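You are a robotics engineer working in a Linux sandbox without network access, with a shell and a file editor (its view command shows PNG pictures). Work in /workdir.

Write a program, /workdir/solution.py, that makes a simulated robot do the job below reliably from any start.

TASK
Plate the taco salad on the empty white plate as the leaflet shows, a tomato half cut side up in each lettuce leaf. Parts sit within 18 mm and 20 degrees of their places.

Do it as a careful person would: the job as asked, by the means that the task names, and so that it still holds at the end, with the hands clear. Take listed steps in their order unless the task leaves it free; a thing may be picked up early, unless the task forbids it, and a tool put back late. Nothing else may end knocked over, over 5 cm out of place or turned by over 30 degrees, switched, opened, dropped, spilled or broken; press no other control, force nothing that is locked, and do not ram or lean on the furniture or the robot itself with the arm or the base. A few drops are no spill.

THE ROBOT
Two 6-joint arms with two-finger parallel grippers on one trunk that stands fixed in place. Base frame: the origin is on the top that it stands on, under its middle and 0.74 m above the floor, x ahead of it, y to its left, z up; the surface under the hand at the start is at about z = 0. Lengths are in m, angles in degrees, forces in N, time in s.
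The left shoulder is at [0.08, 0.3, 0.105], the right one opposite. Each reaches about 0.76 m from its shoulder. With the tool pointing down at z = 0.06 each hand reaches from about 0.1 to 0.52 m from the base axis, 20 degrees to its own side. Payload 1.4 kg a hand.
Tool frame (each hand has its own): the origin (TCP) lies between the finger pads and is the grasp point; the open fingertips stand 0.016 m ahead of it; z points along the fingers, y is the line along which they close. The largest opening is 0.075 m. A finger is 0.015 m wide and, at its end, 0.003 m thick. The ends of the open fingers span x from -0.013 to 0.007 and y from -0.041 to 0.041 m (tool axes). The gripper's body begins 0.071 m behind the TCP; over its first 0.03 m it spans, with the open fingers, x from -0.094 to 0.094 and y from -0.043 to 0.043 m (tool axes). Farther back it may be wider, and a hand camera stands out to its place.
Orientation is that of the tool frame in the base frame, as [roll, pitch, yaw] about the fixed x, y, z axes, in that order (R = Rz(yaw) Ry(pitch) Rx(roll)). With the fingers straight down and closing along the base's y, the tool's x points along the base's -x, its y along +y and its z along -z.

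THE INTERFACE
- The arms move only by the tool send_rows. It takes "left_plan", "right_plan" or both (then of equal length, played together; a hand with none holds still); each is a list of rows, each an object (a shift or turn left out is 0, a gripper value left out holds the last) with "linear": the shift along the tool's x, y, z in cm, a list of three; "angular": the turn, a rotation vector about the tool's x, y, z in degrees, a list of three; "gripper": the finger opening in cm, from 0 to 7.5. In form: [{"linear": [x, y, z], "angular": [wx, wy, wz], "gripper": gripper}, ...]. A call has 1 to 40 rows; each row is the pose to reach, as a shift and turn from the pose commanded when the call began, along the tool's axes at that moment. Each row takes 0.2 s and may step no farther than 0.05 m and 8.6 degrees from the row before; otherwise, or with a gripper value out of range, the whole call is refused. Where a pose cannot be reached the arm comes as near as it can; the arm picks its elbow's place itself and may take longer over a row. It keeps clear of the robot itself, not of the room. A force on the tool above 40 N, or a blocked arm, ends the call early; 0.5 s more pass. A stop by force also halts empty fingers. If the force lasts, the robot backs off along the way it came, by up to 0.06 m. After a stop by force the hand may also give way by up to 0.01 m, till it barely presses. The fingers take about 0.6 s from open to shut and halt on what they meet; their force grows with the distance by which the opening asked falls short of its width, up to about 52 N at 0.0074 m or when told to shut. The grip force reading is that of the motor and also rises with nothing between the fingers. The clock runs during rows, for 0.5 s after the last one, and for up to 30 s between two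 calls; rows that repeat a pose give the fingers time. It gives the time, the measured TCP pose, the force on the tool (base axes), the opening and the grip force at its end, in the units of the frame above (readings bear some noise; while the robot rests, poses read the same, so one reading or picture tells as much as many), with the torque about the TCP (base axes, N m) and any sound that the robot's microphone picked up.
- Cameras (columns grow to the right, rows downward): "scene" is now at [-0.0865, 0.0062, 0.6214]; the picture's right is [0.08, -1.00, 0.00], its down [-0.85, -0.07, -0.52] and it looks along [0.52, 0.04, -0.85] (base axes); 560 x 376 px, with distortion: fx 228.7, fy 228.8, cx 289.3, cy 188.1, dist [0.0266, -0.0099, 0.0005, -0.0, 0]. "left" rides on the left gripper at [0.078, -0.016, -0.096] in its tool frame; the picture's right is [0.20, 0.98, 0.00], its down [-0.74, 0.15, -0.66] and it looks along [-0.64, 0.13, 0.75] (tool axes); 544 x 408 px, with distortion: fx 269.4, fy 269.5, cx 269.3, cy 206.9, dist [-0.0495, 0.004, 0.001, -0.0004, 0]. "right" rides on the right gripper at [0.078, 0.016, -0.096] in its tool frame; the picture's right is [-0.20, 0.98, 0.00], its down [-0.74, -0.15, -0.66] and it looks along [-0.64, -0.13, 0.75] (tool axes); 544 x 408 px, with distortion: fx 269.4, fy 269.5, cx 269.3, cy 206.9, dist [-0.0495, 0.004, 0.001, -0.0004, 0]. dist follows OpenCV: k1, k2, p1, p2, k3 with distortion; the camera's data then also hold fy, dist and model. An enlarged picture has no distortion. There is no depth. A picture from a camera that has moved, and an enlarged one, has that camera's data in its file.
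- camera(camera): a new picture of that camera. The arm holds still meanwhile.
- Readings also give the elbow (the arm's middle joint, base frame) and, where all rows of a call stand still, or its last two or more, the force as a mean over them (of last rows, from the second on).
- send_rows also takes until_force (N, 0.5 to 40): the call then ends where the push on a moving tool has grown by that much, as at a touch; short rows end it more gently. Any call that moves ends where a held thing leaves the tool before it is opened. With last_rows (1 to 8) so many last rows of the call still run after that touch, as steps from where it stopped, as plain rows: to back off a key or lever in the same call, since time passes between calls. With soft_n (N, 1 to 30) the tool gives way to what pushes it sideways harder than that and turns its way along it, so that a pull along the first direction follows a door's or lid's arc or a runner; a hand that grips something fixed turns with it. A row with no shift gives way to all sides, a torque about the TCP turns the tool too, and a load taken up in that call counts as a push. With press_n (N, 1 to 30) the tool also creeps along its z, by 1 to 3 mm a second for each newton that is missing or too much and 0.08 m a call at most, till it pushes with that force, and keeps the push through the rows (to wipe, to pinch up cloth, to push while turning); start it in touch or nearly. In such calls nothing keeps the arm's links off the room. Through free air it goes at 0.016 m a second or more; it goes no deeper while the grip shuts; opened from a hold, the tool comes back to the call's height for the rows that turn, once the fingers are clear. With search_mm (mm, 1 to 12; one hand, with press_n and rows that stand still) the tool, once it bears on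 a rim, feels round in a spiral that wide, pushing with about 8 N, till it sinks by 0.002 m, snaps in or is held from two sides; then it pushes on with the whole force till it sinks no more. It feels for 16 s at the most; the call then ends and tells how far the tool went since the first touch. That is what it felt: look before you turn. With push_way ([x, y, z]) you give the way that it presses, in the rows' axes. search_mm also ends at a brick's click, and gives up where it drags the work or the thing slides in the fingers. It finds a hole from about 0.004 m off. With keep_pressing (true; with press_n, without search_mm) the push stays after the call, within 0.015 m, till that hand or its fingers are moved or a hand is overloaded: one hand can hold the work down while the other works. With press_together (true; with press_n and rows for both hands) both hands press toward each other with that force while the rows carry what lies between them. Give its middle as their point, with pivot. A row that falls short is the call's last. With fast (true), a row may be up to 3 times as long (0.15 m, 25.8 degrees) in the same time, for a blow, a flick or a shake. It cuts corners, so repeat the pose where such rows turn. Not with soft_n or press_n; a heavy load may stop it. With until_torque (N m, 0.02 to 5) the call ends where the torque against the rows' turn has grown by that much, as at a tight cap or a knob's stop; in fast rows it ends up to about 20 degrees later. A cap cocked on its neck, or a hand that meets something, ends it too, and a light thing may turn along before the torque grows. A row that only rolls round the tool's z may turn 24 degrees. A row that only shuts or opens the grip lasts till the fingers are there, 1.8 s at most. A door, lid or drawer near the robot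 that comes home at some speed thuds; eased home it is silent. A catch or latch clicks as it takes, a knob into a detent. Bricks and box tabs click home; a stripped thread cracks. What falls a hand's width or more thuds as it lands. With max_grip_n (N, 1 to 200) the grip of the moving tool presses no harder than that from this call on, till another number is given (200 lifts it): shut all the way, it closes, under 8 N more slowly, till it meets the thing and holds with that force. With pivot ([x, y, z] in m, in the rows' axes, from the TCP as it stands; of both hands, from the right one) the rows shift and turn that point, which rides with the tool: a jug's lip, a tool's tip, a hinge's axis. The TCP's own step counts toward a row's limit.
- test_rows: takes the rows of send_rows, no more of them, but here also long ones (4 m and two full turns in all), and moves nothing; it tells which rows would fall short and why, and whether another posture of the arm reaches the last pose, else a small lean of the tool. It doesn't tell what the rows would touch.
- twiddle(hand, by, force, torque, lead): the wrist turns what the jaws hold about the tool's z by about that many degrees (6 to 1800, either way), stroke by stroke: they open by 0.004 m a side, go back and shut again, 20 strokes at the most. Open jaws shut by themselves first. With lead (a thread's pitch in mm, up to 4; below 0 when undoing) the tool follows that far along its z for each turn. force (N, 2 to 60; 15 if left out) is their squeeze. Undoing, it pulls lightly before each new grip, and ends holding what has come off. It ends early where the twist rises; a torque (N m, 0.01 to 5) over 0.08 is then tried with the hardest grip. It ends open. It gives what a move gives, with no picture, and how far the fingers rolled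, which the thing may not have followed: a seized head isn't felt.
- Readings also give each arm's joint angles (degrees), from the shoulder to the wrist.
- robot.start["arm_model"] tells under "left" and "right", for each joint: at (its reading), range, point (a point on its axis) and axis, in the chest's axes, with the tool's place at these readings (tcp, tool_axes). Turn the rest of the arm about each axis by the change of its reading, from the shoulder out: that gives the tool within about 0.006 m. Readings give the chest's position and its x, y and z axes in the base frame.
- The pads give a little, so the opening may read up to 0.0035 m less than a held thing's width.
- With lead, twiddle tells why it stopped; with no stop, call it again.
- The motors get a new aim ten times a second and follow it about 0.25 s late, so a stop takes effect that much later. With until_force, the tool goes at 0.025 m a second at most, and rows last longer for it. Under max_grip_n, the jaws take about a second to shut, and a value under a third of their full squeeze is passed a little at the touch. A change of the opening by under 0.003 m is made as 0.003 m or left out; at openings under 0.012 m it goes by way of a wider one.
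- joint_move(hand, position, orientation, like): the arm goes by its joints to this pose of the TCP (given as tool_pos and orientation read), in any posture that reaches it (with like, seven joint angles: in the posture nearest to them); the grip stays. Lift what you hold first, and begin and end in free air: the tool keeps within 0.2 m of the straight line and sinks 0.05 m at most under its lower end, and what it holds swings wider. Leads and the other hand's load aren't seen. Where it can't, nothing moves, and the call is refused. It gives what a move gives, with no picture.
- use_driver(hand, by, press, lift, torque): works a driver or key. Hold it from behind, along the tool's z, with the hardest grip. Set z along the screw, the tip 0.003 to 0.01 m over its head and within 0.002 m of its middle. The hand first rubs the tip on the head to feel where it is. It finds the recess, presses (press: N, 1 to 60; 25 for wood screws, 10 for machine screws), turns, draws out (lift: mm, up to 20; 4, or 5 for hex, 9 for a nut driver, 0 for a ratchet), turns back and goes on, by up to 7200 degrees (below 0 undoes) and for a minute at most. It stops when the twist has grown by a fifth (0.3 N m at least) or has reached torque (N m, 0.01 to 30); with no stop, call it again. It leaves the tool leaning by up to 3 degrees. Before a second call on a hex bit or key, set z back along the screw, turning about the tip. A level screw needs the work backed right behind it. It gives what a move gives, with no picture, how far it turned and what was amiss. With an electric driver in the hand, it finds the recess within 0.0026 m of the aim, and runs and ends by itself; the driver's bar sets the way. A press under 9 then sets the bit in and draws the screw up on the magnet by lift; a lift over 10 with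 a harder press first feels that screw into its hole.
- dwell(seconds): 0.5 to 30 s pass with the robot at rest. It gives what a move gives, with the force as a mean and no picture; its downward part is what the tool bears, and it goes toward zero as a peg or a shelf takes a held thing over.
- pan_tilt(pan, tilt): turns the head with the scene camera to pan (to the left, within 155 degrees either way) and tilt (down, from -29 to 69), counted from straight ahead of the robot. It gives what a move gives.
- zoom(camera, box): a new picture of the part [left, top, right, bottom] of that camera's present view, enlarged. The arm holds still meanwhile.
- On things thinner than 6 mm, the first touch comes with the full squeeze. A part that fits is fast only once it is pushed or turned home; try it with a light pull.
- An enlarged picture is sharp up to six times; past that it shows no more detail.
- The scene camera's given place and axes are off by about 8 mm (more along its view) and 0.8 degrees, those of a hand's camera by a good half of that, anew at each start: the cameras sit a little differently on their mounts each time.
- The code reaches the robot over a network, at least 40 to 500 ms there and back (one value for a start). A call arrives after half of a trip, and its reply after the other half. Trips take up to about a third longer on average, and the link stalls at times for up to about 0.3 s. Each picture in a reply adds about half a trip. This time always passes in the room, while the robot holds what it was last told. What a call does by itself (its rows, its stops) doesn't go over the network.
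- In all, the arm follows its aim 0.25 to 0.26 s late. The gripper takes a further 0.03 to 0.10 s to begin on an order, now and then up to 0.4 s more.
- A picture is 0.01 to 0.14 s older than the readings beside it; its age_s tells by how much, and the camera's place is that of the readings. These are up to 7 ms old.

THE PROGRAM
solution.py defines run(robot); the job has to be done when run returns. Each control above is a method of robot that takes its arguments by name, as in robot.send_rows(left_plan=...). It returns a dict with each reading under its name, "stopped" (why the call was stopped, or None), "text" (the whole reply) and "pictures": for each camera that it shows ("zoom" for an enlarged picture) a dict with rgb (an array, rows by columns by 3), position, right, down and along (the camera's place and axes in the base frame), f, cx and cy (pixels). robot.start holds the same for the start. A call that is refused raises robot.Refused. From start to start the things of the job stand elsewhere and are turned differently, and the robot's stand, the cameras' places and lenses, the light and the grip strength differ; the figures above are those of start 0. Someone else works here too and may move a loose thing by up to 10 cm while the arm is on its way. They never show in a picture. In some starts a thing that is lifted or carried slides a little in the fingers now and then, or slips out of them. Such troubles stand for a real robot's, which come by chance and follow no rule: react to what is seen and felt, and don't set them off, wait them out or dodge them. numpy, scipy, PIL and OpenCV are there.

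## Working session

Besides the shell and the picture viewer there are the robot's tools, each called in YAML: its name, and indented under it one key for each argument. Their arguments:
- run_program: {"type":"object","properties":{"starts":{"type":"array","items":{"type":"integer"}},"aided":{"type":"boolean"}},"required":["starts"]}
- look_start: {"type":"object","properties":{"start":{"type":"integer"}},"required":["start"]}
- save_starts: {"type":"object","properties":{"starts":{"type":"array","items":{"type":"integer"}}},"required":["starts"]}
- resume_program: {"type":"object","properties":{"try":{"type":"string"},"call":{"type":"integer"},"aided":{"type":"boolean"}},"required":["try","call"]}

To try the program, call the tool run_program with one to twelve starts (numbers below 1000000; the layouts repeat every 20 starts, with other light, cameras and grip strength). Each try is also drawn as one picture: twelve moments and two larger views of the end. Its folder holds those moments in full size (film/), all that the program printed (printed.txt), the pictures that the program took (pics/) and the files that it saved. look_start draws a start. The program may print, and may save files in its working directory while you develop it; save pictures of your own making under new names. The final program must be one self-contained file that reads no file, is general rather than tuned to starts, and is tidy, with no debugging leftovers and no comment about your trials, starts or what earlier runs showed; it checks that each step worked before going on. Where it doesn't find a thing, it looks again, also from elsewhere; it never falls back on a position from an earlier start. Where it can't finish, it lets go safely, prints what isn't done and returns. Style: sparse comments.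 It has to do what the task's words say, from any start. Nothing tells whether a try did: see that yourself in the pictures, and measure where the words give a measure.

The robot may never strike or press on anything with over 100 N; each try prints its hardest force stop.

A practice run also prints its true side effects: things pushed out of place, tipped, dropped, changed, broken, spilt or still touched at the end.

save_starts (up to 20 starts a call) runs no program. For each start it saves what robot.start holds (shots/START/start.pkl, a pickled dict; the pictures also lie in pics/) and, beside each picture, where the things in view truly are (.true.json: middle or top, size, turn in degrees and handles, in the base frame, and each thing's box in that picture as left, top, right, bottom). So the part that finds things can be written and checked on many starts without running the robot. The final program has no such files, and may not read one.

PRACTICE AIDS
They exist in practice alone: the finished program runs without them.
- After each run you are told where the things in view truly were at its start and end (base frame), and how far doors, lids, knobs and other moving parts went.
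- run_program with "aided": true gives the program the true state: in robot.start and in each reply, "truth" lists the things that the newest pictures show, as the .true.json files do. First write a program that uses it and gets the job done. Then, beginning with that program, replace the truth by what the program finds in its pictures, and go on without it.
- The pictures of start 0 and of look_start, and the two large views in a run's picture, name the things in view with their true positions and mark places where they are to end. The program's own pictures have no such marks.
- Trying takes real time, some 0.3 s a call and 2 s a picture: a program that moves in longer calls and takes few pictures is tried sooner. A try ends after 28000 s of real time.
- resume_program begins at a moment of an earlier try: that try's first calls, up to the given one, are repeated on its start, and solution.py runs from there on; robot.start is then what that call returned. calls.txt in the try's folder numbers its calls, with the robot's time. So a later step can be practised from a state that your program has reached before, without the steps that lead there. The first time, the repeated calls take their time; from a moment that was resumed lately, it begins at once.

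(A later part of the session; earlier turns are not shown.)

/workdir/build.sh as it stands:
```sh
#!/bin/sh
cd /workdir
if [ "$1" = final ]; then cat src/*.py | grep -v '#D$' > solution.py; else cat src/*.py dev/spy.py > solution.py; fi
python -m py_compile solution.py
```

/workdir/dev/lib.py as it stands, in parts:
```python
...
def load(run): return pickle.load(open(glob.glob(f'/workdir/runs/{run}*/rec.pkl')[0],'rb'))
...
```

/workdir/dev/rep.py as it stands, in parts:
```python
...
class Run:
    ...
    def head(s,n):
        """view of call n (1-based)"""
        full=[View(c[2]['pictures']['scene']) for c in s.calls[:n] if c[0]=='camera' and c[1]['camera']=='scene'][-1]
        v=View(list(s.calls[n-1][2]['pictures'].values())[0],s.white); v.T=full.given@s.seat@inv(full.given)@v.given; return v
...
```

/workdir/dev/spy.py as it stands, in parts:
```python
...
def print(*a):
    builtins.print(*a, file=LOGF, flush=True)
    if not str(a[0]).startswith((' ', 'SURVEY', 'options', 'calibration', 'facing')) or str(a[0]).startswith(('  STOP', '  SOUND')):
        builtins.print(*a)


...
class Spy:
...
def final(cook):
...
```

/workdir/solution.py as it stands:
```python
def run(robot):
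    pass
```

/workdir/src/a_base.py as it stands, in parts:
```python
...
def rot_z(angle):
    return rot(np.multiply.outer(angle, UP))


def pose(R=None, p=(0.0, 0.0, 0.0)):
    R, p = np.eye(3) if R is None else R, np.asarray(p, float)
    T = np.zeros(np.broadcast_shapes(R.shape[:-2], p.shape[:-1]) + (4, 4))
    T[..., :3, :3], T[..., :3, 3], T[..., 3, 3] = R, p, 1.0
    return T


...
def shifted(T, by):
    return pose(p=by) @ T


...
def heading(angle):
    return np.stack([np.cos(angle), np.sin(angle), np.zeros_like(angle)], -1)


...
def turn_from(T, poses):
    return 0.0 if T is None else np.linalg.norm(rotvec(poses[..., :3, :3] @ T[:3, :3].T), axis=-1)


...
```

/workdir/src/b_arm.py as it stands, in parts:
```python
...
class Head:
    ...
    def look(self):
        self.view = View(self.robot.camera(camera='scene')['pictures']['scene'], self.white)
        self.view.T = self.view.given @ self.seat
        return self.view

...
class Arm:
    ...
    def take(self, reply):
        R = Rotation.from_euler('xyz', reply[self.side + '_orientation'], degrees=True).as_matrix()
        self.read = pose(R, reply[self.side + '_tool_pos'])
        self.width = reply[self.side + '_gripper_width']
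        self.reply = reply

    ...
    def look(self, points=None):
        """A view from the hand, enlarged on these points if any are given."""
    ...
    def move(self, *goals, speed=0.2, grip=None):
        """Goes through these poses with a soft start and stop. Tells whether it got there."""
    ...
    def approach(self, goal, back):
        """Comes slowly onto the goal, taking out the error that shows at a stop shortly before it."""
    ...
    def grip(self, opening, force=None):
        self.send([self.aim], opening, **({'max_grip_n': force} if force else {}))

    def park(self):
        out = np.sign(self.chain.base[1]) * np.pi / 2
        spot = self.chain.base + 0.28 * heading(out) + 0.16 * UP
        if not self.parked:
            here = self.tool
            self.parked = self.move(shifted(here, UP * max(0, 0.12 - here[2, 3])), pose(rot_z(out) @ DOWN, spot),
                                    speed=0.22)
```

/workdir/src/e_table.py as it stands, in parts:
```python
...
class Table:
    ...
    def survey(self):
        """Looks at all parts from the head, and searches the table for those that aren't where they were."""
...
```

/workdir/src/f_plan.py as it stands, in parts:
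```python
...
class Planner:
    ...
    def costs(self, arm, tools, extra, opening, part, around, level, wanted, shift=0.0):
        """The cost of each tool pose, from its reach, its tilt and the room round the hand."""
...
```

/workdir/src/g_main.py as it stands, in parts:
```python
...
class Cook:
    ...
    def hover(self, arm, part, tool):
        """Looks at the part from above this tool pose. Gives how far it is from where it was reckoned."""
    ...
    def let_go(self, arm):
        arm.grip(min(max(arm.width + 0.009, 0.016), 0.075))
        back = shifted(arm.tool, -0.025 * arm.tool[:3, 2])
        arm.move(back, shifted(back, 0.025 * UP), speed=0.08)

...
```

```bash
cd /workdir && cat src/e_table.py dev/spy.py dev/ed.py dev/lib.py dev/rep.py dev/t_plan.py dev/probes/lim.py; ls runs
```

```text
# --------------------------------------------------------------- the table

STOCK = {'bowl': 1, 'salsa': 1, 'sour cream': 1, 'leaf': 3, 'lime': 2, 'tomato': 3}
SEEDS = {'bowl': ('green', 300, 0.04), 'salsa': ('ripe', 350, 0.03), 'sour cream': ('blue', 100, 0.027),
         'leaf': ('leafy', 700, 0.018), 'lime': ('leafy', 300, 0.016), 'tomato': ('scarlet', 130, 0.015)}
TIPPING = {'bowl': 0.08, 'salsa': 0.08, 'sour cream': 0.08, 'leaf': 0.12, 'lime': 0.15, 'tomato': 0.4}
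TILES = [[(0, 1), (0, -1), (-0.7, -1), (-0.7, 1), (-1, 0)], [(0, -2), (0, 2), (-1, -2), (-1, 2), (1, -1.5), (1, 1.5)]]
LEAF_FLOOR = 0.003


class Part:
    def __init__(self, kind, T, doubt=0.0):
        self.kind, self.T, self.doubt, self.stops = kind, T, doubt, 0
        self.seen, self.verdict = None, (0.0, 0.0)  #D

    @property
    def points(self):
        return apply(self.T, SHAPES[self.kind])

    def surroundings(self, margin):
        return np.vstack([self.points + step for step in ring(margin, 0, count=4)])


def tipping_cost(kind, tilt):
    usual = tilt / TIPPING[kind]
    if kind == 'tomato':
        return np.interp(tilt / DEG, (0, 58, 75, 160, 175), (0, 0.02, 0.15, 0.15, 0.06))
    return 0.008 * np.minimum(usual, 4) + (0 if kind == 'lime' else 0.05 * np.maximum(usual - 4, 0) ** 2)


def mirrored(T, eye):
    """The other pose of a tomato half that has the same outline: its cut face turned toward the eye, or away."""
    face = apply(T, 0.008 * UP)
    sight = (face - eye) / np.linalg.norm(face - eye)
    axis = T[:3, 2] - 2 * (T[:3, 2] @ sight) * sight
    other = pose(rot(swing(axis)), face - 0.008 * axis)
    rise = Part('tomato', other).points[:, 2].min() - Part('tomato', T).points[:, 2].min()
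    return shifted(other, -rise * sight / sight[2])


def holds(leaf, T):
    return leaf.kind == 'leaf' and np.linalg.norm(apply(inv(leaf.T), T[:3, 3])[:2] / (0.036, 0.018)) < 1


def resting(kind, T, level):
    """The poses T, raised or lowered till the part stands on this level."""
    return shifted(T, np.multiply.outer(level - apply(T, SHAPES[kind])[..., 2].min(-1), UP))


class Table:
    """What is known of the things on the table."""

    def __init__(self, head):
        self.head, self.parts = head, []
        self.plate = self.leaflet = self.facing = None

    @property
    def layout(self):
        return pose(rot_z(self.facing), self.plate)

    def on_plate(self, T):
        return gap(T, pose(p=self.plate)) < 0.135

    def missing(self):
        return [kind for kind, count in STOCK.items() if sum(part.kind == kind for part in self.parts) < count]

    def level(self, matcher, kind, T):
        """The height of what a part stands on, and how unsure that is."""
        if self.on_plate(T):
            return FLOOR + LEAF_FLOOR * (kind == 'tomato' and any(holds(part, T) for part in self.parts)), 0.002
        if kind in ('bowl', 'salsa', 'sour cream'):
            return 0.004, 0.004
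        around = apply(T, SHAPES[kind] * [1.3, 1.3, 0]) * [1, 1, 0]
        pale = (matcher.at('white', pose(), around) > 0).sum()
        wood = (matcher.at('wood', pose(), around) > 0).sum()
        return (BOARD if pale > 2 * wood else 0.0), (0.002 if min(pale, wood) < 0.1 * (pale + wood) else 0.004)

    def fit(self, matcher, kind, T, reach, lean=np.eye(3)):
        """The pose of a standing part near T, and the verdict on it. It has this lean unless another fits far better."""
        eye = matcher.view.T[:3, 3]
        matcher.hide([part for part in self.parts if not holds(part, T) and not holds(Part(kind, T), part.T)
                      and 0.03 < gap(part.T, T) < 0.16
                      and np.linalg.norm(part.T[:3, 3] - eye) < np.linalg.norm(T[:3, 3] - eye)])
        start = T

        def cost(poses):
            rise = apply(poses, SHAPES[kind][::3])[..., 2].min(1) - level
            astray = np.linalg.norm(poses[:, :2, 3] - start[:2, 3], axis=1) / (2 * reach)
            return (matcher.misfit(kind, poses) + 0.02 * (rise / unsure) ** 2 + 0.01 * astray ** 2
                    + tipping_cost(kind, tilt_of(poses)))

        tip = TIPPING[kind]
        level, unsure = self.level(matcher, kind, T)
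        T = search(cost, T, [reach, reach, 0.002, tip, tip, 0.2], 12)
        level, unsure = self.level(matcher, kind, T)
        guesses = [T, mirrored(T, eye)] if kind == 'tomato' and tilt_of(T) > 0.4 else [T]
        fits = np.array([search(cost, guess, [0.002, 0.002, 0.002, tip / 2, tip / 2, 0.05], 10) for guess in guesses])
        tipped = fits[cost(fits).argmin()]
        plain = pose(lean @ rot_z(yaw_of(tipped)), tipped[:3, 3])
        plain = search(cost, resting(kind, plain, level), [0.003, 0.003, 0.002, 0, 0, 0.08], 9)
        costs = cost(np.array([plain, tipped]))
        self.gain = costs[0] - costs[1], tilt_of(tipped)  #D
        T = plain if costs[0] < costs[1] + (0.11 if kind == 'leaf' else 0.07) else tipped
        return T, matcher.verdict(kind, T)

    def track(self, matcher, part, reach, close=False):
        """Finds a known part again near where it was. Tells whether it is there; None if the view doesn't show."""
        matcher.hide([])
        if matcher.in_sight(part.kind, part.T) < 0.3:
            return None
        keep_lean = close and part.kind != 'tomato'
        T, verdict = self.fit(matcher, part.kind, part.T, reach, rot(swing(part.T[:3, 2]) * keep_lean))
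        share, expected = matcher.in_sight(part.kind, T), matcher.in_sight(part.kind, part.T)
        part.verdict = verdict, share  #D
        if verdict < 1 and (share > 0.75 or share > 0.45 and (close or gap(T, part.T) > 0.008)):
            part.T = T
            return True
        gone = expected > 0.3 and matcher.verdict(part.kind, part.T) > 1.6 and (verdict > 1.3 or share < 0.3)
        return False if gone else None

    def possible(self, spot):
        ahead, aside, _ = apply(inv(self.leaflet), spot)
        return (ahead < 0 or abs(aside) > 0.26) and 0.06 < np.linalg.norm(spot[:2]) < 0.9 and spot[0] > -0.05

    def detect(self, matchers):
        """Adds the missing parts that show in these views, keeping the best matches of each kind."""
        for kind in self.missing():
            known = len(self.parts)
            room = STOCK[kind] - sum(part.kind == kind for part in self.parts)
            for matcher in matchers * 2 if kind in ('leaf', 'lime', 'tomato') else matchers:
                for spots in self.unexplained(matcher, kind):
                    self.try_at(matcher, kind, spots)
            self.parts[known:] = sorted(self.parts[known:], key=lambda part: part.doubt)[:room]

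    def unexplained(self, matcher, kind):
        """For each patch of this kind's colour that no known part covers, its middle and its thickest spot."""
        name, least, height = SEEDS[kind]
        mask = filled(grown(matcher.masks[name], 0.001 * matcher.scale))
        for part in self.parts:
            if part.kind != 'leaf' or kind != 'tomato':
                mask &= ~grown(matcher.view.cover(part.points), 0.003 * matcher.scale)
        for blob in blobs(mask, least * 1e-6 * matcher.scale ** 2):
            thickest = np.unravel_index(depth_inside(blob).argmax(), blob.shape)[::-1]
            spots = matcher.view.on_level([np.argwhere(blob).mean(0)[::-1], thickest], height)
            if self.possible(spots[0]) and (kind, thickest) not in matcher.tried:
                matcher.tried.add((kind, thickest))
                yield spots

    def try_at(self, matcher, kind, spots):
        turns = rot_z(np.arange(24) * 15 * DEG)
        if kind == 'tomato':
            turns = np.concatenate([turns[::2] @ rot([tip, 0, 0]) for tip in (0.0, 0.8, 1.6, 3.0)])
        offsets = np.vstack([ring(radius, 0, count=8) for radius in (0.001, 0.006, 0.013, 0.025)])
        if kind == 'bowl':
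            spots = spots - 0.007 * UP
        poses = pose(turns[:, None, None], spots[:, None] + offsets).reshape(-1, 4, 4)
        poses = resting(kind, poses, 0.005)
        matcher.hide([])
        scores = matcher.misfit(kind, poses)
        if scores.min() < 0.85:
            T, verdict = self.fit(matcher, kind, poses[scores.argmin()], 0.005)
            log('  try', kind, T[:3, 3] * 1e3, round(scores.min(), 2), round(verdict, 2), round(matcher.in_sight(kind, T), 2), level=2)  #D
            whole = (np.abs(matcher.view.project(Part(kind, T).points) / matcher.view.size - 0.5) < 0.5).all()
            if verdict < 0.9 and whole and matcher.in_sight(kind, T) > 0.3:
                twins = [part for part in self.parts if gap(part.T, T) < 0.02 and (kind, part.kind) != ('tomato', 'leaf')]
                if not twins:
                    self.parts.append(Part(kind, T, verdict))
                    self.parts[-1].verdict = verdict, 1  #D
                elif twins[0].kind == kind and verdict < twins[0].doubt:
                    twins[0].T, twins[0].doubt = T, verdict

    def follow_plate(self, view):
        """Takes the plate's place from this view, and with it that of what lies on it. Gives how far it has moved."""
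        plate = find_plate(view)
        if plate is None:
            return 0.0
        moved = np.linalg.norm(plate - self.plate)
        for part in self.parts:
            if moved > 0.006 and self.on_plate(part.T):
                part.T = shifted(part.T, plate - self.plate)
        self.plate = plate
        return moved

    def survey(self):
        """Looks at all parts from the head, and searches the table for those that aren't where they were."""
        self.follow_plate(self.head.look())
        waiting = sorted(self.parts, key=lambda part: part.T[0, 3])
        centres, matchers = [self.plate], []
        while centres:
            centre = centres.pop()
            near = [part for part in waiting if gap(part.T, pose(p=centre)) < 0.2]
            points = [part.surroundings(0.03) for part in near]
            view = self.head.zoom(np.vstack(points + [ring(0.165, 0.02) + centre] * (centre is self.plate)))
            if centre is self.plate:
                self.follow_plate(view)
            matcher = Matcher(view, centre)
            for part in near:
                waiting.remove(part)
                if self.track(matcher, part, 0.005) is False:
                    log('  lost', part.kind, part.T[:3, 3] * 1e3, part.verdict)  #D
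                    self.parts.remove(part)
            matchers.append(matcher)
            centres = [part.T[:3, 3] for part in waiting[:1]]
        for tiles in TILES:
            if self.missing():
                centres = apply(self.layout, np.array([[0.03 + 0.24 * ahead, 0.27 * aside, 0.02] for ahead, aside in tiles]))
                matchers += [Matcher(self.head.zoom(ring(0.2, 0) + centre), centre) for centre in centres]
                self.detect(matchers)


import pickle, time, atexit
VIEWS = []
import builtins
LOGF = open('log.txt', 'w')


def print(*a):
    builtins.print(*a, file=LOGF, flush=True)
    if not str(a[0]).startswith((' ', 'SURVEY', 'options', 'calibration', 'facing')) or str(a[0]).startswith(('  STOP', '  SOUND')):
        builtins.print(*a)


def score(things, facing):
    plate = np.array([t for t in things if t['name'] == 'serving plate'][0]['centre'])
    out = []
    for step in STEPS:
        for kind, b in step:
            a = facing + (b or 0) * DEG
            spot = plate + (b is not None) * CIRCLE * heading(np.array(a))
            c = [t for t in things if KIND.get(t['name']) == kind]
            if not c:
                out.append(kind[:3] + '?')
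                continue
            t = min(c, key=lambda t: np.linalg.norm((t['centre'] - spot)[:2]))
            turn = wrap(t['yaw'] - (a + FACING[kind]) / DEG, 180 if kind == 'leaf' else 360) if kind in FACING else None
            out.append(f"{kind[:3]}{np.linalg.norm((t['centre'] - spot)[:2]) * 1e3:.0f}" + (f"/{turn:.0f}" if turn is not None else '') + (f"t{t['tilt']}" if t.get('tilt', 0) > 3 else ''))
    return ' '.join(out)


def keep_view(label, view, part, before, arm):
    VIEWS.append(dict(label=label, view=dict(view.__dict__), kind=part.kind, T=part.T, before=before, tool=arm.tool, width=arm.width, side=arm.side, truth=TRUE['things'], n=TRUE['robot'].n))


np.set_printoptions(linewidth=200, suppress=True, precision=1, legacy='1.25')
VERB = 1
TRUE = {'things': [], 'robot': None, 'calls': []}
KIND = {'filled tortilla bowl': 'bowl', 'salsa pot': 'salsa', 'sour cream pot': 'sour cream', 'lettuce leaf': 'leaf', 'vine tomato half': 'tomato', 'lime wedge': 'lime'}


def log(*a, level=1):
    if level <= VERB:
        print(*[np.round(x, 2) if isinstance(x, tuple) and x and isinstance(x[0], float) and 0 else ('(%.2f %.2f)' % x if isinstance(x, tuple) and x and isinstance(x[0], (float, np.floating)) else x) for x in a])


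class Spy:
    def __init__(self, robot):
        self.r, self.start, self.Refused = robot, robot.start, robot.Refused
        self.n = 0
        TRUE['robot'] = self

    def __getattr__(self, name):
        def call(**k):
            reply = getattr(self.r, name)(**k)
            self.n += 1
            if reply.get('truth') and reply.get('pictures'):
                TRUE['things'] = reply['truth']
            if reply.get('stopped'):
                print('  STOP', self.n, reply['stopped'])
            for line in reply['text'].split('\n'):
                if 'sound' in line or 'heard' in line:
                    print('  SOUND', self.n, line)
            TRUE['calls'].append((name, k, {a: b for a, b in reply.items() if a != 'text'}))
            return reply
        return call


def truth_of(part):
    near = [t for t in TRUE['things'] if KIND.get(t['name']) == part.kind]
    if not near:
        return ''
    t = min(near, key=lambda t: np.linalg.norm(np.array(t['centre']) - part.T[:3, 3]))
    return f"| err {(part.T[:3, 3] - t['centre']) * 1e3} yaw {wrap(yaw_of(part.T) / DEG - t['yaw'], 180):.0f} ttilt {t['tilt']} z {t['centre'][2]}"


def report(cook):
    t = cook.table
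    out = []
    for place in cook.tries:
        p = cook.occupant(place, 2)
        if p:
            out.append(f"{place[0][:3]}{cook.fault(p, place)*10:.0f}/{p.verdict[0]*10:.0f}")
    TRUE.setdefault('parts', []).append((TRUE['robot'].n, t.plate, [(p.kind, p.T) for p in t.parts]))
    worst = max(t.parts, key=lambda p: p.verdict[0])
    print('SURVEY', TRUE['robot'].n, len(t.parts), t.missing() or '', 'worst', worst.kind, round(worst.verdict[0], 2), ' '.join(out))


def final(cook):
    atexit.unregister(final)
    pickle.dump(VIEWS, open('views.pkl', 'wb'))
    pickle.dump((dict(TRUE['robot'].start), TRUE['calls'], TRUE.get('parts'), cook.head.seat, cook.head.white, cook.table.leaflet, cook.table.facing, [(a.offsets, a.seat, a.white) for a in cook.arms]), open('calls.pkl', 'wb'))
    print('FINAL tries', {k: round(v, 1) for k, v in cook.tries.items() if v > 1.3}, 'cpu', round(time.process_time()))
    if TRUE['things'] and cook.table.facing is not None:
        cook.head.look()
        print('SCORE', score(TRUE['things'], round(cook.table.facing / (15 * DEG)) * 15 * DEG))
def sub(f,*pairs):
    f='/workdir/'+f; s=open(f).read()
    for a,b in zip(pairs[::2],pairs[1::2]):
        assert a in s,(f,a[:60]); s=s.replace(a,b)
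    open(f,'w').write(s)
def cut(f,a,b,new):
    f='/workdir/'+f; s=open(f).read(); i=s.index(a); j=s.index(b,i) if b else len(s); open(f,'w').write(s[:i]+new+s[j:])
import pickle,glob,sys,os
for _f in sorted(glob.glob('/workdir/src/[a-y]_*.py')): exec(compile(open(_f).read(),_f,'exec'))
VERB=1
def log(*a,level=1):
    if level<=VERB: print(*a)
np.set_printoptions(linewidth=200,suppress=True,precision=1,legacy='1.25')
def load(run): return pickle.load(open(glob.glob(f'/workdir/runs/{run}*/rec.pkl')[0],'rb'))
def sheet(ims,cols,size,name='/tmp/a.png'):
    ims=[cv2.resize(np.ascontiguousarray(i[...,::-1]),size,interpolation=cv2.INTER_AREA) for i in ims]
    while len(ims)%cols: ims.append(ims[0]*0)
    cv2.imwrite(name,np.vstack([np.hstack(ims[i:i+cols]) for i in range(0,len(ims),cols)]))
class FakeRobot:
    def __init__(s,st): s.start=st
RUNS=['006_start0']+['007_start%d'%s for s in (1,2,7,9,12,14,15,16,17)]
def loadr(run): return pickle.load(open(f'/workdir/runs/{run}/rec.pkl','rb'))
def white(rec,st,cam):
    r=[r for r in rec if r['cam']==cam and r['what'] in('all','calib')][0]
    v=View(r['pic']); m=v.cover(ring(0.08,0)+np.array(st['truth'][0]['centre']))&(v.rgb.max(2)>70)
    return np.median(v.rgb[m],0)
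KIND={'filled tortilla bowl':'bowl','salsa pot':'salsa','sour cream pot':'sour cream','lettuce leaf':'leaf','vine tomato half':'tomato','lime wedge':'lime'}
def calibrated(run):
    """views with calibrated poses, truth shifted into the calibration's frame"""
    st,rec=loadr(run); seat,c=pickle.load(open(f'/tmp/cal_{run}.pkl','rb'))
    arms={s:Arm(FakeRobot(st),s) for s in c}; full=View(rec[0]['pic']); out=[]
    for r in rec:
        v=View(r['pic'])
        if r['cam']=='scene': v.T=full.given@seat@inv(full.given)@v.given
        else:
            a=arms[r['cam']]; v.tool=a.true_pose(r['read'],c[a.side][0]); v.T=v.tool@c[a.side][1]@inv(r['read'])@v.given
        v.white=white(rec,st,r['cam']); r['view']=v
    return st,rec
from t_views import *
class Run:
    def __init__(s,name):
        s.dir=glob.glob(f'/workdir/runs/{name}*')[0]
        s.start,s.calls,s.parts,s.seat,s.white,s.leaflet,s.facing,arms=pickle.load(open(s.dir+'/calls.pkl','rb'))
        s.arms=[Arm(FakeRobot(s.start),side) for side in('left','right')]
        for a,c in zip(s.arms,arms): a.offsets,a.seat,a.white=c
    def head(s,n):
        """view of call n (1-based)"""
        full=[View(c[2]['pictures']['scene']) for c in s.calls[:n] if c[0]=='camera' and c[1]['camera']=='scene'][-1]
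        v=View(list(s.calls[n-1][2]['pictures'].values())[0],s.white); v.T=full.given@s.seat@inv(full.given)@v.given; return v
    def survey(s,k):
        n,plate,parts=s.parts[k]; i=n
        while s.calls[i-1][0]=='zoom': i-=1
        return [s.head(j) for j in range(i,n+1)],plate,[Part(*p) for p in parts]
def overlay(v,parts,mask=None,k=1.5):
    im=cv2.resize(np.ascontiguousarray(v.rgb),None,fx=k,fy=k,interpolation=cv2.INTER_CUBIC)
    if mask is not None: cv2.drawContours(im,cv2.findContours(cv2.resize(mask.astype(np.uint8),None,fx=k,fy=k,interpolation=cv2.INTER_NEAREST),cv2.RETR_LIST,cv2.CHAIN_APPROX_NONE)[0],-1,(255,255,0),1)
    for p in parts: cv2.polylines(im,[cv2.convexHull(np.clip((v.project(p.points)+.5)*k,-5000,5000).astype(np.int32))],True,(255,0,255),1)
    return im
from lib import *
import json,time,lib
def setup(s):
    T=json.load(open(glob.glob(f'../shots/{s}/pics/*scene*.true.json')[0])); T=T if isinstance(T,list) else T.get('things',T)
    st=pickle.load(open(f'../shots/{s}/start.pkl','rb')); c=Cook(FakeRobot(st)); t=c.table
    g=lambda n:[x for x in T if x['name']==n][0]
    t.plate=np.array(g('serving plate')['centre'])*[1,1,0]; L=g('plating leaflet')
    t.leaflet=pose(rot_z(np.radians(L['yaw']+90)),np.array(L['centre'])*[1,1,0])@pose(p=[-.095,0,0])
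    for x in T:
        if x['name'] in KIND: t.parts.append(Part(KIND[x['name']],pose(rot_z(np.radians(x['yaw'])),x['centre'])))
    return c
lib.VERB=0
for s in map(int,sys.argv[1].split(',')):
    c=setup(s); out=[]; t0=time.time()
    for _ in range(24):
        pl=c.open_places()
        if not pl: break
        ch=c.choose(pl)
        if ch is None: c.tries[pl[0]]=5; out.append('none'); continue
        place,part,arm,spot=ch; tg=c.target(place) if spot is None else spot
        cost,tool=c.planner.transfer(arm,part,tg,spot is not None)
        if tool is None: out.append('FAIL'+part.kind); c.tries[place]=5; continue
        grasp=inv(part.T)@tool; c2,end=c.planner.set_down(arm,part,grasp,tg,spot is not None)
        arm.width=HOLDS[part.kind][0]; r=c.planner.route(arm,part,tool,end)
        P=end@inv(grasp); room=c.planner.hand_room(end[None],arm.width+.007,part,tg)[0]
        out.append(f"{part.kind[:3]}{'' if spot is None else '~'}{arm.side[0].upper()}{cost:.0f}t{np.degrees(np.arccos(-tool[2,2])):.0f},{np.degrees(np.arccos(-end[2,2])):.0f}r{room*1e3:.0f}")
        part.T=resting(part.kind,pose(rot_z(yaw_of(P)),P[:3,3]),apply(tg,SHAPES[part.kind])[:,2].min())
    print(s,round(time.time()-t0),' '.join(out))
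def run(robot):
    s = robot.start
    side = min(('left', 'right'), key=lambda k: s[k + '_tool_pos'][2])
    def g(mm, **k):
        return robot.send_rows(**{side + '_plan': [{'gripper': max(mm, 0) / 10}]}, **k)
    def show(r): return f"{r[side + '_gripper_width']*1e3:.1f}/{r[side + '_grasp_force']}"
    out, times = [], []
    for rep in range(COUNT):
        t = g(OPEN + rep % 7 * 0.9)['time']; r = g(0, max_grip_n=LIMIT); out.append(show(r)); times.append(r['time'] - t)
        if r[side + '_gripper_width'] < GONE: break
    print(len(out), ' '.join(out), 'time', min(times), max(times))
    g(OPEN + 6)
002_start1
003_start0
004_start0
005_start0
005_start3
005_start6
006_start0
007_start1
007_start12
007_start14
007_start15
007_start16
007_start17
007_start2
007_start7
007_start9
008_start0
009_start1
010_start0
011_start0
011_start1
012_start1
012_start14
012_start7
013_start0
014_start14
015_start14
016_start14
017_start14
018_start14
019_start14
020_start14
021_start1
022_start1
023_start1
024_start1
025_start1
026_start14
027_start14
028_start14
029_start14
030_start14
031_start14
032_start14
033_start14
034_start14
035_start14
036_start14
037_start14
038_start14
```

```bash
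cd /workdir && sed -n 40,62p runs/012_start14/calls.txt | cut -c1-150; cd dev; python - <<'E'
import pickle
st,calls,*_=pickle.load(open('../runs/012_start14/calls.pkl','rb'))
for n in ('camera','zoom','send_rows'):
    c=[c for c in calls if c[0]==n][0]; print(n,list(c[2].keys()))
E
ls /workdir/runs/031_start14 /workdir/runs/038_start14; head -c 1500 /workdir/runs/031_start14/printed.txt; ls probes; nproc
```

```text
40 81.9 s camera
41 82.5 s zoom
42 83.1 s zoom
43 83.6 s zoom
44 84.2 s zoom
45 84.8 s zoom
46 85.4 s zoom
47 92.3 s zoom
48 92.9 s zoom
49 93.4 s zoom
50 93.9 s zoom
51 94.4 s zoom
52 94.9 s zoom
53 101.9 s send_rows
54 102.3 s zoom
55 104.3 s send_rows
56 106.0 s send_rows
57 107.9 s send_rows
58 110.4 s send_rows
59 114.7 s send_rows
60 115.0 s camera
61 116.8 s send_rows
62 118.2 s send_rows
camera ['stopped', 'taken', 'truth', 'pictures']
zoom ['stopped', '3.55 times; it has an f, cx and cy of its own', 'truth', 'pictures']
send_rows ['stopped', 'time', 'left_tool_pos', 'left_orientation', 'left_contact_force', 'left_torque', 'left_gripper_width', 'left_grasp_force', 'left_joint angles', 'left_elbow', 'right_tool_pos', 'right_orientation', 'right_contact_force', 'right_torque', 'right_gripper_width', 'right_grasp_force', 'right_joint angles', 'right_elbow', "left joints allow a turn about the tool's z of", 'chest position', 'chest axes', 'head pan, tilt', 'truth', 'pictures']
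/workdir/runs/031_start14:
calls.txt
film
film.png
printed.txt
solution.py

/workdir/runs/038_start14:
calls.txt
film
film.png
printed.txt
solution.py
14 4.9/6.8 4.6/7.0 3.8/7.3 4.1/7.1 3.5/7.4 3.5/8.2 3.5/7.7 3.5/8.2 3.5/8.0 3.2/8.4 3.2/7.2 3.2/8.4 3.2/7.7 3.2/7.8 time 2.5 3.0
lim.py
pos.py
2
```

```bash
cd /workdir && cat > dev/probes/poll.py <<'E'
def run(robot):
    s = robot.start
    side = min(('left', 'right'), key=lambda k: s[k + '_tool_pos'][2])
    def g(mm, dz=0.0, n=1, **k):
        return robot.send_rows(**{side + '_plan': [{'gripper': max(mm, 0) / 10, 'linear': [0, 0, dz]}] * n}, **k)
    def show(r, t): return f"{r['time']-t:.1f}:{r[side + '_gripper_width']*1e3:.1f}/{r[side + '_grasp_force']:.0f}"
    sign = 1
    for rep in range(14):
        t = g(14 + rep)['time']
        sign = -sign
        out = [show(g(0, 0.06 * sign, 1 + rep % 3, max_grip_n=LIMIT), t)]
        for _ in range(3):
            out.append(show(robot.dwell(seconds=0.5), t))
        print(' '.join(out))
    g(25)
E
(echo "LIMIT=12"; cat dev/probes/poll.py) > solution.py
```

```text
(no output)
```

resume_program:
  try: "012_start14"
  call: 57
  aided: true

```text
start 14: the program ran to its end; ended at 219 s after 71 calls; force stops 0; side effects: taco shell broken; picture: runs/039_start14/film.png
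truly, at the start (base frame, m): serving plate middle [0.39, 0.113, 0.012], turned -138.0 degrees; filled tortilla bowl middle [0.66, 0.354, 0.034], turned -158.0 degrees; salsa pot middle [0.406, 0.377, 0.015], turned 48.0 degrees; sour cream pot middle [0.537, 0.289, 0.022], turned -126.0 degrees; lettuce leaf middle [0.169, 0.037, 0.018], turned 164.0 degrees; vine tomato half middle [0.044, -0.144, 0.01], turned -50.0 degrees; lettuce leaf middle [0.194, -0.087, 0.018], turned 135.0 degrees; vine tomato half middle [0.201, -0.277, 0.01], turned -179.0 degrees; lettuce leaf middle [0.296, -0.136, 0.018], turned -23.0 degrees; vine tomato half middle [0.17, -0.134, 0.015], turned -135.0 degrees; lime wedge middle [0.11, -0.117, 0.019], turned -135.0 degrees; lime wedge middle [0.072, -0.078, 0.019], turned -129.0 degrees; prep board middle [0.606, 0.291, 0.004], turned -142.0 degrees; prep board middle [0.18, -0.103, 0.004], turned -135.0 degrees; plating leaflet middle [0.584, -0.093, 0.133], turned -135.0 degrees; checked tea towel middle [0.78, 0.472, 0.024], its own corners [[0.769, 0.411, 0.001], [0.706, 0.57, 0.001], [0.679, 0.478, 0.001], [0.956, 0.386, 0.001]], 17% lying open
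truly, at the end (base frame, m): serving plate middle [0.358, 0.167, 0.012], turned -138.0 degrees; filled tortilla bowl middle [0.665, 0.352, 0.036], turned -157.0 degrees; salsa pot middle [0.406, 0.377, 0.015], turned 48.0 degrees; sour cream pot middle [0.538, 0.289, 0.022], turned -126.0 degrees; lettuce leaf middle [0.169, 0.037, 0.018], turned 164.0 degrees; vine tomato half middle [0.044, -0.144, 0.01], turned -50.0 degrees; lettuce leaf middle [0.194, -0.087, 0.018], turned 135.0 degrees; vine tomato half middle [0.201, -0.277, 0.01], turned -179.0 degrees; lettuce leaf middle [0.296, -0.136, 0.018], turned -23.0 degrees; vine tomato half middle [0.17, -0.134, 0.015], turned -135.0 degrees; lime wedge middle [0.11, -0.117, 0.019], turned -135.0 degrees; lime wedge middle [0.072, -0.078, 0.019], turned -129.0 degrees; prep board middle [0.606, 0.291, 0.004], turned -142.0 degrees; checked tea towel middle [0.78, 0.472, 0.024], its own corners [[0.769, 0.411, 0.001], [0.706, 0.57, 0.001], [0.679, 0.478, 0.001], [0.956, 0.386, 0.001]], 17% lying open; prep board middle [0.18, -0.103, 0.004], turned -135.0 degrees; plating leaflet middle [0.584, -0.093, 0.133], turned -135.0 degrees
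2.0:4.6/12 3.3:4.6/12 4.7:4.6/12 6.0:4.6/12
2.2:4.6/12 3.5:4.6/12 4.9:4.6/12 6.3:4.6/12
2.3:4.1/12 3.6:4.1/12 5.0:4.1/11 6.4:4.1/12
2.7:3.5/11 4.0:3.5/11 5.4:3.5/12 6.9:3.5/11
2.6:3.2/13 4.0:3.2/13 5.3:3.2/13 6.6:3.2/13
2.2:3.5/11 3.6:3.5/12 5.0:3.5/11 6.4:3.5/12
2.4:3.5/12 3.8:3.5/12 5.1:3.5/13 6.5:3.5/13
2.1:3.8/10 3.4:3.5/10 4.8:3.5/10 6.1:3.5/10
2.5:3.5/13 3.9:3.5/13 5.2:3.5/13 6.6:3.5/13
2.6:3.5/12 4.0:3.5/12 5.4:3.5/13 6.7:3.5/12
2.5:3.5/11 3.9:3.5/11 5.4:3.5/11 6.7:3.5/10
2.7:3.5/12 4.1:3.5/12 5.4:3.5/12 6.8:3.5/12
2.9:3.2/11 4.2:3.2/12 5.6:3.5/12 7.0:3.5/12
2.5:3.5/10 3.9:3.5/10 5.3:3.5/10 6.7:3.5/10
```

```bash
cd /workdir && printf 'def run(robot):\n    pass\n' > solution.py; sed -n 57,80p runs/039_start14/calls.txt | tr '\n' ';'
```

```text
57 107.9 s send_rows;58 109.2 s send_rows;59 111.2 s send_rows;60 112.5 s dwell;61 113.9 s dwell;62 115.2 s dwell;63 116.6 s send_rows;64 118.8 s send_rows;65 120.1 s dwell;66 121.5 s dwell;67 122.9 s dwell;68 124.1 s send_rows;69 126.4 s send_rows;70 127.7 s dwell;71 129.1 s dwell;72 130.5 s dwell;73 131.8 s send_rows;74 134.5 s send_rows;75 135.8 s dwell;76 137.2 s dwell;77 138.7 s dwell;78 139.9 s send_rows;79 142.5 s send_rows;80 143.9 s dwell;
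```

resume_program:
  try: "039_start14"
  call: 72
  aided: true

```text
start 14: the program ran to its end; ended at 131 s after 0 calls; force stops 0; side effects: taco shell is still touched; picture: runs/040_start14/film.png
truly, at the start (base frame, m): serving plate middle [0.39, 0.113, 0.012], turned -138.0 degrees; filled tortilla bowl middle [0.66, 0.354, 0.034], turned -158.0 degrees; salsa pot middle [0.406, 0.377, 0.015], turned 48.0 degrees; sour cream pot middle [0.537, 0.289, 0.022], turned -126.0 degrees; lettuce leaf middle [0.169, 0.037, 0.018], turned 164.0 degrees; vine tomato half middle [0.044, -0.144, 0.01], turned -50.0 degrees; lettuce leaf middle [0.194, -0.087, 0.018], turned 135.0 degrees; vine tomato half middle [0.201, -0.277, 0.01], turned -179.0 degrees; lettuce leaf middle [0.296, -0.136, 0.018], turned -23.0 degrees; vine tomato half middle [0.17, -0.134, 0.015], turned -135.0 degrees; lime wedge middle [0.11, -0.117, 0.019], turned -135.0 degrees; lime wedge middle [0.072, -0.078, 0.019], turned -129.0 degrees; prep board middle [0.606, 0.291, 0.004], turned -142.0 degrees; prep board middle [0.18, -0.103, 0.004], turned -135.0 degrees; plating leaflet middle [0.584, -0.093, 0.133], turned -135.0 degrees; checked tea towel middle [0.78, 0.472, 0.024], its own corners [[0.769, 0.411, 0.001], [0.706, 0.57, 0.001], [0.679, 0.478, 0.001], [0.956, 0.386, 0.001]], 17% lying open
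truly, at the end (base frame, m): serving plate middle [0.358, 0.167, 0.012], turned -138.0 degrees; filled tortilla bowl middle [0.663, 0.356, 0.037], turned -155.0 degrees; salsa pot middle [0.406, 0.377, 0.015], turned 48.0 degrees; sour cream pot middle [0.537, 0.289, 0.022], turned -126.0 degrees; lettuce leaf middle [0.169, 0.037, 0.018], turned 164.0 degrees; vine tomato half middle [0.044, -0.144, 0.01], turned -50.0 degrees; lettuce leaf middle [0.194, -0.087, 0.018], turned 135.0 degrees; vine tomato half middle [0.201, -0.277, 0.01], turned -179.0 degrees; lettuce leaf middle [0.296, -0.136, 0.018], turned -23.0 degrees; vine tomato half middle [0.17, -0.134, 0.015], turned -135.0 degrees; lime wedge middle [0.11, -0.117, 0.019], turned -135.0 degrees; lime wedge middle [0.072, -0.078, 0.019], turned -129.0 degrees; prep board middle [0.606, 0.291, 0.004], turned -142.0 degrees; checked tea towel middle [0.78, 0.472, 0.024], its own corners [[0.769, 0.411, 0.001], [0.706, 0.57, 0.001], [0.679, 0.478, 0.001], [0.956, 0.386, 0.001]], 17% lying open; prep board middle [0.18, -0.103, 0.004], turned -135.0 degrees; plating leaflet middle [0.584, -0.093, 0.133], turned -135.0 degrees
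```

resume_program:
  try: "039_start14"
  call: 82
  aided: true

```text
start 14: the program ran to its end; ended at 147 s after 0 calls; force stops 0; side effects: taco shell broken; taco shell is still touched; picture: runs/041_start14/film.png
truly, at the start (base frame, m): serving plate middle [0.39, 0.113, 0.012], turned -138.0 degrees; filled tortilla bowl middle [0.66, 0.354, 0.034], turned -158.0 degrees; salsa pot middle [0.406, 0.377, 0.015], turned 48.0 degrees; sour cream pot middle [0.537, 0.289, 0.022], turned -126.0 degrees; lettuce leaf middle [0.169, 0.037, 0.018], turned 164.0 degrees; vine tomato half middle [0.044, -0.144, 0.01], turned -50.0 degrees; lettuce leaf middle [0.194, -0.087, 0.018], turned 135.0 degrees; vine tomato half middle [0.201, -0.277, 0.01], turned -179.0 degrees; lettuce leaf middle [0.296, -0.136, 0.018], turned -23.0 degrees; vine tomato half middle [0.17, -0.134, 0.015], turned -135.0 degrees; lime wedge middle [0.11, -0.117, 0.019], turned -135.0 degrees; lime wedge middle [0.072, -0.078, 0.019], turned -129.0 degrees; prep board middle [0.606, 0.291, 0.004], turned -142.0 degrees; prep board middle [0.18, -0.103, 0.004], turned -135.0 degrees; plating leaflet middle [0.584, -0.093, 0.133], turned -135.0 degrees; checked tea towel middle [0.78, 0.472, 0.024], its own corners [[0.769, 0.411, 0.001], [0.706, 0.57, 0.001], [0.679, 0.478, 0.001], [0.956, 0.386, 0.001]], 17% lying open
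truly, at the end (base frame, m): serving plate middle [0.358, 0.167, 0.012], turned -138.0 degrees; filled tortilla bowl middle [0.662, 0.355, 0.037], turned -156.0 degrees; salsa pot middle [0.406, 0.377, 0.015], turned 48.0 degrees; sour cream pot middle [0.537, 0.289, 0.022], turned -126.0 degrees; lettuce leaf middle [0.169, 0.037, 0.018], turned 164.0 degrees; vine tomato half middle [0.044, -0.144, 0.01], turned -50.0 degrees; lettuce leaf middle [0.194, -0.087, 0.018], turned 135.0 degrees; vine tomato half middle [0.201, -0.277, 0.01], turned -179.0 degrees; lettuce leaf middle [0.296, -0.136, 0.018], turned -23.0 degrees; vine tomato half middle [0.17, -0.134, 0.015], turned -135.0 degrees; lime wedge middle [0.11, -0.117, 0.019], turned -135.0 degrees; lime wedge middle [0.072, -0.078, 0.019], turned -129.0 degrees; prep board middle [0.606, 0.291, 0.004], turned -142.0 degrees; checked tea towel middle [0.78, 0.472, 0.024], its own corners [[0.769, 0.411, 0.001], [0.706, 0.57, 0.001], [0.679, 0.478, 0.001], [0.956, 0.386, 0.001]], 17% lying open; prep board middle [0.18, -0.103, 0.004], turned -135.0 degrees; plating leaflet middle [0.584, -0.093, 0.133], turned -135.0 degrees
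```

```bash
cd /workdir && cat runs/012_start1/log.txt | head -24 | cut -c1-220; cat > dev/mkresume.py <<'E'
"""usage: mkresume.py RUN probe.py [prefix] -> solution.py that restores RUN's calibration and calls probe(cook)"""
import pickle,glob,sys,base64,zlib,os
os.system('/workdir/build.sh')
d=glob.glob(f'/workdir/runs/{sys.argv[1]}*')[0]
st,calls,parts,seat,white,leaflet,facing,arms=pickle.load(open(d+'/calls.pkl','rb'))
for p in st['pictures'].values(): p['rgb']=p['rgb']*0
blob=base64.b64encode(zlib.compress(pickle.dumps((st,parts[-1][1],seat,white,leaflet,facing,arms))))
src=open('/workdir/solution.py').read()
src+=f'''
BLOB={blob!r}
{sys.argv[3] if len(sys.argv)>3 else ''}
def run(robot):
    import base64,zlib
    st,plate,seat,white,leaflet,facing,arms=pickle.loads(zlib.decompress(base64.b64decode(BLOB)))
    robot=Spy(robot); robot.start=st
    cook=Cook(robot); atexit.register(final,cook)
    now=robot.dwell(seconds=0.5)
    for a,c in zip(cook.arms,arms):
        a.offsets,a.seat,a.white=c; a.take(now); a.aim=a.read
    t=cook.table; cook.head.seat,cook.head.white,t.leaflet,t.facing,t.plate=seat,white,leaflet,facing,plate
    cook.prepare=lambda:None
    probe(cook)
    final(cook)
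'''+open(sys.argv[2]).read()
open('/workdir/solution.py','w').write(src)
E
```

```text
calibration [(array([ 0.7, -0.3,  0.6, -2.7,  1.1, -2. ]), array([-0.7, -0.4,  4.8])), (array([-0.1,  0.1, -0.1, -0.9,  1.3,  1.7]), array([-3.6,  1.9,  4.6]))] 9.187248701437232
facing 0.6249012916860243 -1.4 plate [365.5   1.4   0. ]
SURVEY 34 11  worst leaf 0.78 
options [(3.8, None, 'l', False), (1003.0, None, 'r', False)]
  hover bowl True (0.46 0.95) shift [ -2.5 -11.5  -0.3] z 2.0 tilt 0 | err [ 2.1 -6.7 -5. ] yaw -2 ttilt 0 z 0.034
  miss [-0.4  0.8  1.6] [0.3 0.7 3. ] then [0.6 0.9 2.5]
  shut 0.0056 11.3 tilt 14 opening 27
  in hand 0.29 [ 1.  -1.7  1.5] [ 5.3  0.6 -1.2] 0.0046 | err [ 4.9 -4.8 -1. ] yaw -3 ttilt 5 z 0.058
  rim 80 81 [-0.4  4.6  1.1]
  set down 0.7 tilt 18 lean 0 off [0. 0. 0.]
  rim 86 87 [-0.6  3.2  1.8]
  put (0.25 0.98) [ 0.7 -3.5  0.1] yaw 0 tilt 0 | err [ 5.6 -2.4  0.1] yaw -2 ttilt 0 z 0.033
SURVEY 57 11  worst leaf 0.57 bow2/3
options [(3.5, -68, 'r', False), (4.1, -68, 'r', False)]
  hover leaf True (0.47 1.00) shift [-6.8 -2.2 -0.2] z 7.6 tilt 0 | err [ 3.2 -3.1  0.1] yaw 0 ttilt 0 z 0.018
  shut 0.0436 3.6 tilt 8 opening 68
  in hand 0.43 [0.2 0.2 0.4] [ 2.3  1.9 -0.7] 0.0436 | err [ 4.7 -1.8  0.2] yaw 1 ttilt 6 z 0.053
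  rim 42 45 [ 0.3  1.1 -0.1]
  set down 1.8 tilt 10 lean 0 off [ 1.3 -3.2  0. ]
  rim 69 70 [ 0.2  1.7 -0.5]
  put (0.70 1.00) [ 2.5 -0.4  1.3] yaw 0 tilt 0 | err [ 4.5 -0.3  0.8] yaw -0 ttilt 0 z 0.017
SURVEY 78 11  worst leaf 0.92 bow2/3 lea3/9
options [(5.9, 68, 'l', False), (6.4, 0, 'r', False)]
  hover leaf True (0.74 1.00) shift [3.4 3.1 1.2] z 0.4 tilt 14 | err [13.5 -1.   1.4] yaw -1 ttilt 11 z 0.014
```

```bash
cd /workdir && cat > dev/probes/styles.py <<'E'
def probe(cook):
    def grasp(spin, roll, pitch, point, depth):
        R = rot_z(spin * DEG) @ rot([roll * DEG, 0, 0]) @ rot([0, pitch * DEG, 0]) @ DOWN
        return pose(R, point + R @ [0.002, 0, depth - 0.016])
    cook.park(); cook.table.survey()
    part = [p for p in cook.table.parts if p.kind == 'bowl'][0]
    arm = cook.arms[0]
    for first, radius, pitch, roll, depth in STYLES:
        gs = np.array([grasp(b + side * 90, side * roll, sp * pitch, heading(b * DEG) * radius + 0.019 * UP, depth)
                       for b in np.arange(first, 360, 45) for side in (-1, 1) for sp in (-1, 1)])
        tools = part.T @ gs
        cost = cook.planner.costs(arm, tools, 1.0 * (gs[:, 0, 3] > 0) + turn_from(None if arm.parked else arm.tool, tools), 0.016, part, part.T, 0.006, 0.006)
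        g = gs[cost.argmin()]
        cook.hover(arm, part, part.T @ g)
        tool = part.T @ g
        arm.move(shifted(tool, -0.04 * tool[:3, 2]), grip=0.027, speed=0.1)
        arm.approach(tool, -0.02 * tool[:3, 2])
        out = []
        for k in range(GRIPS):
            if k: arm.grip(0.02)
            t = arm.reply['time']; arm.grip(0.0, LIMIT)
            out.append(f"{arm.width*1e3:.1f}/{arm.reply['left_grasp_force']:.0f}/{arm.reply['time']-t:.1f}s")
        start = arm.tool
        arm.move(shifted(start, 0.03 * UP), speed=0.1); w = arm.width
        arm.look()
        b = [t for t in TRUE['things'] if t['name'].startswith('filled')][0]
        arm.approach(shifted(start, 0.001 * UP), 0.014 * UP)
        cook.let_go(arm); arm.grip(0.075)
        print('S', first, pitch, roll, depth, 'cost', round(cost.min(), 1), 'x', round(g[0, 3] * 1e3), out, 'air', w, 'tilt', b['tilt'], b['centre'][2])
    cook.park()
E
python dev/mkresume.py 012_start1/ dev/probes/styles.py "GRIPS,LIMIT=1,12
STYLES=[(0,.0555,0,16,.008),(0,.0555,20,16,.008),(0,.0555,35,16,.008),(0,.0555,50,16,.008),(0,.055,20,16,.012),(22.5,.0485,35,16,.008),(22.5,.0485,50,16,.008),(22.5,.048,20,16,.012)]" 2>&1 | tail -3; sed -i 's#/workdir/runs/{sys.argv\[1\]}\*#/workdir/runs/{sys.argv[1]}#' dev/mkresume.py; python dev/mkresume.py 012_start1 dev/probes/styles.py "GRIPS,LIMIT=1,12
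STYLES=[(0,.0555,0,16,.008),(0,.0555,20,16,.008),(0,.0555,35,16,.008),(0,.0555,50,16,.008),(0,.055,20,16,.012),(22.5,.0485,35,16,.008),(22.5,.0485,50,16,.008),(22.5,.048,20,16,.012)]"; wc -c solution.py
```

```text
    st,calls,parts,seat,white,leaflet,facing,arms=pickle.load(open(d+'/calls.pkl','rb'))
                                                              ~~~~^^^^^^^^^^^^^^^^^^^^^
NotADirectoryError: [Errno 20] Not a directory: '/workdir/runs/012_start1/log.txt/calls.pkl'
89742 solution.py
```

resume_program:
  try: "012_start1"
  call: 57
  aided: true

```text
start 1: the program ran to its end; ended at 265 s after 121 calls; force stops 3, the hardest at 40 N; side effects: taco shell broken; picture: runs/042_start1/film.png
truly, at the start (base frame, m): serving plate middle [0.36, 0.0, 0.012], turned -90.0 degrees; filled tortilla bowl middle [0.417, 0.368, 0.034], turned -163.0 degrees; salsa pot middle [0.209, 0.302, 0.02], turned -145.0 degrees; sour cream pot middle [0.304, 0.259, 0.022], turned 75.0 degrees; lettuce leaf middle [0.2, -0.22, 0.014], turned -49.0 degrees; vine tomato half middle [0.459, -0.405, 0.015], turned 155.0 degrees; lettuce leaf middle [0.35, -0.24, 0.018], turned -91.0 degrees; vine tomato half middle [0.398, -0.381, 0.015], turned -166.0 degrees; lettuce leaf middle [0.487, -0.32, 0.015], turned -81.0 degrees; vine tomato half middle [0.365, -0.325, 0.015], turned -90.0 degrees; lime wedge middle [0.311, -0.355, 0.019], turned -90.0 degrees; lime wedge middle [0.256, -0.355, 0.019], turned -84.0 degrees; prep board middle [0.349, 0.278, 0.004], turned -88.0 degrees; prep board middle [0.35, -0.295, 0.004], turned -90.0 degrees; checked tea towel middle [0.367, 0.535, 0.024], its own corners [[0.404, 0.484, 0.001], [0.246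, 0.552, 0.001], [0.293, 0.468, 0.001], [0.553, 0.599, 0.001]], 17% lying open; plating leaflet middle [0.629, -0.004, 0.133], turned -92.0 degrees
truly, at the end (base frame, m): serving plate middle [0.361, -0.004, 0.012], turned -90.0 degrees; filled tortilla bowl middle [0.328, 0.008, 0.036], turned -163.0 degrees; salsa pot middle [0.209, 0.302, 0.02], turned -145.0 degrees; sour cream pot middle [0.304, 0.259, 0.022], turned 75.0 degrees; lettuce leaf middle [0.2, -0.22, 0.014], turned -49.0 degrees; vine tomato half middle [0.459, -0.405, 0.015], turned 155.0 degrees; lettuce leaf middle [0.35, -0.24, 0.018], turned -91.0 degrees; vine tomato half middle [0.398, -0.381, 0.015], turned -166.0 degrees; lettuce leaf middle [0.487, -0.32, 0.015], turned -81.0 degrees; vine tomato half middle [0.365, -0.325, 0.015], turned -90.0 degrees; lime wedge middle [0.311, -0.355, 0.019], turned -90.0 degrees; lime wedge middle [0.256, -0.355, 0.019], turned -84.0 degrees; checked tea towel middle [0.367, 0.535, 0.024], its own corners [[0.404, 0.484, 0.001], [0.246, 0.552, 0.001], [0.293, 0.468, 0.001], [0.553, 0.599, 0.001]], 17% lying open; prep board middle [0.35, -0.295, 0.004], turned -90.0 degrees
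S 0 0 16 0.008 cost 0.5 x -58 ['8.4/29/2.0s'] air 0.0074 tilt 6 0.053
  STOP 31 stopped in row 3 (left hand): the force on the tool passed its limit at 40 N (the readings are from after the stop); the commanded pose is now the measured one
  STOP 35 stopped in row 3 (left hand): the force on the tool passed its limit at 40 N (the readings are from after the stop); the commanded pose is now the measured one
S 0 20 16 0.008 cost 1.7 x -57 ['7.2/36/2.2s'] air 0.0064 tilt 1 0.038
  STOP 45 stopped in row 3 (left hand): the force on the tool passed its limit at 40 N (the readings are from after the stop); the commanded pose is now the measured one
S 0 35 16 0.008 cost 3.3 x -57 ['6.2/32/2.2s'] air 0.0062 tilt 6 0.04
S 0 50 16 0.008 cost 6.3 x -45 ['0.0/0/2.2s'] air 0.0 tilt 5 0.036
S 0 20 16 0.012 cost 1.1 x -42 ['0.0/0/2.2s'] air 0.0 tilt 5 0.036
S 22.5 35 16 0.008 cost 2.3 x -25 ['3.2/17/2.2s'] air 0.0024 tilt 10 0.041
S 22.5 50 16 0.008 cost 4.3 x -26 ['0.0/41/2.0s'] air 0.0 tilt 6 0.036
S 22.5 20 16 0.012 cost 1.1 x -22 ['0.0/0/2.2s'] air 0.0 tilt 6 0.036
FINAL tries {} cpu 9
SCORE bow35/-73t6 lea257/-1 lea324/-69 lea158/67 tom333 tom406 tom239 sou301 sal278t17 lim434/-115 lim269/115
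```

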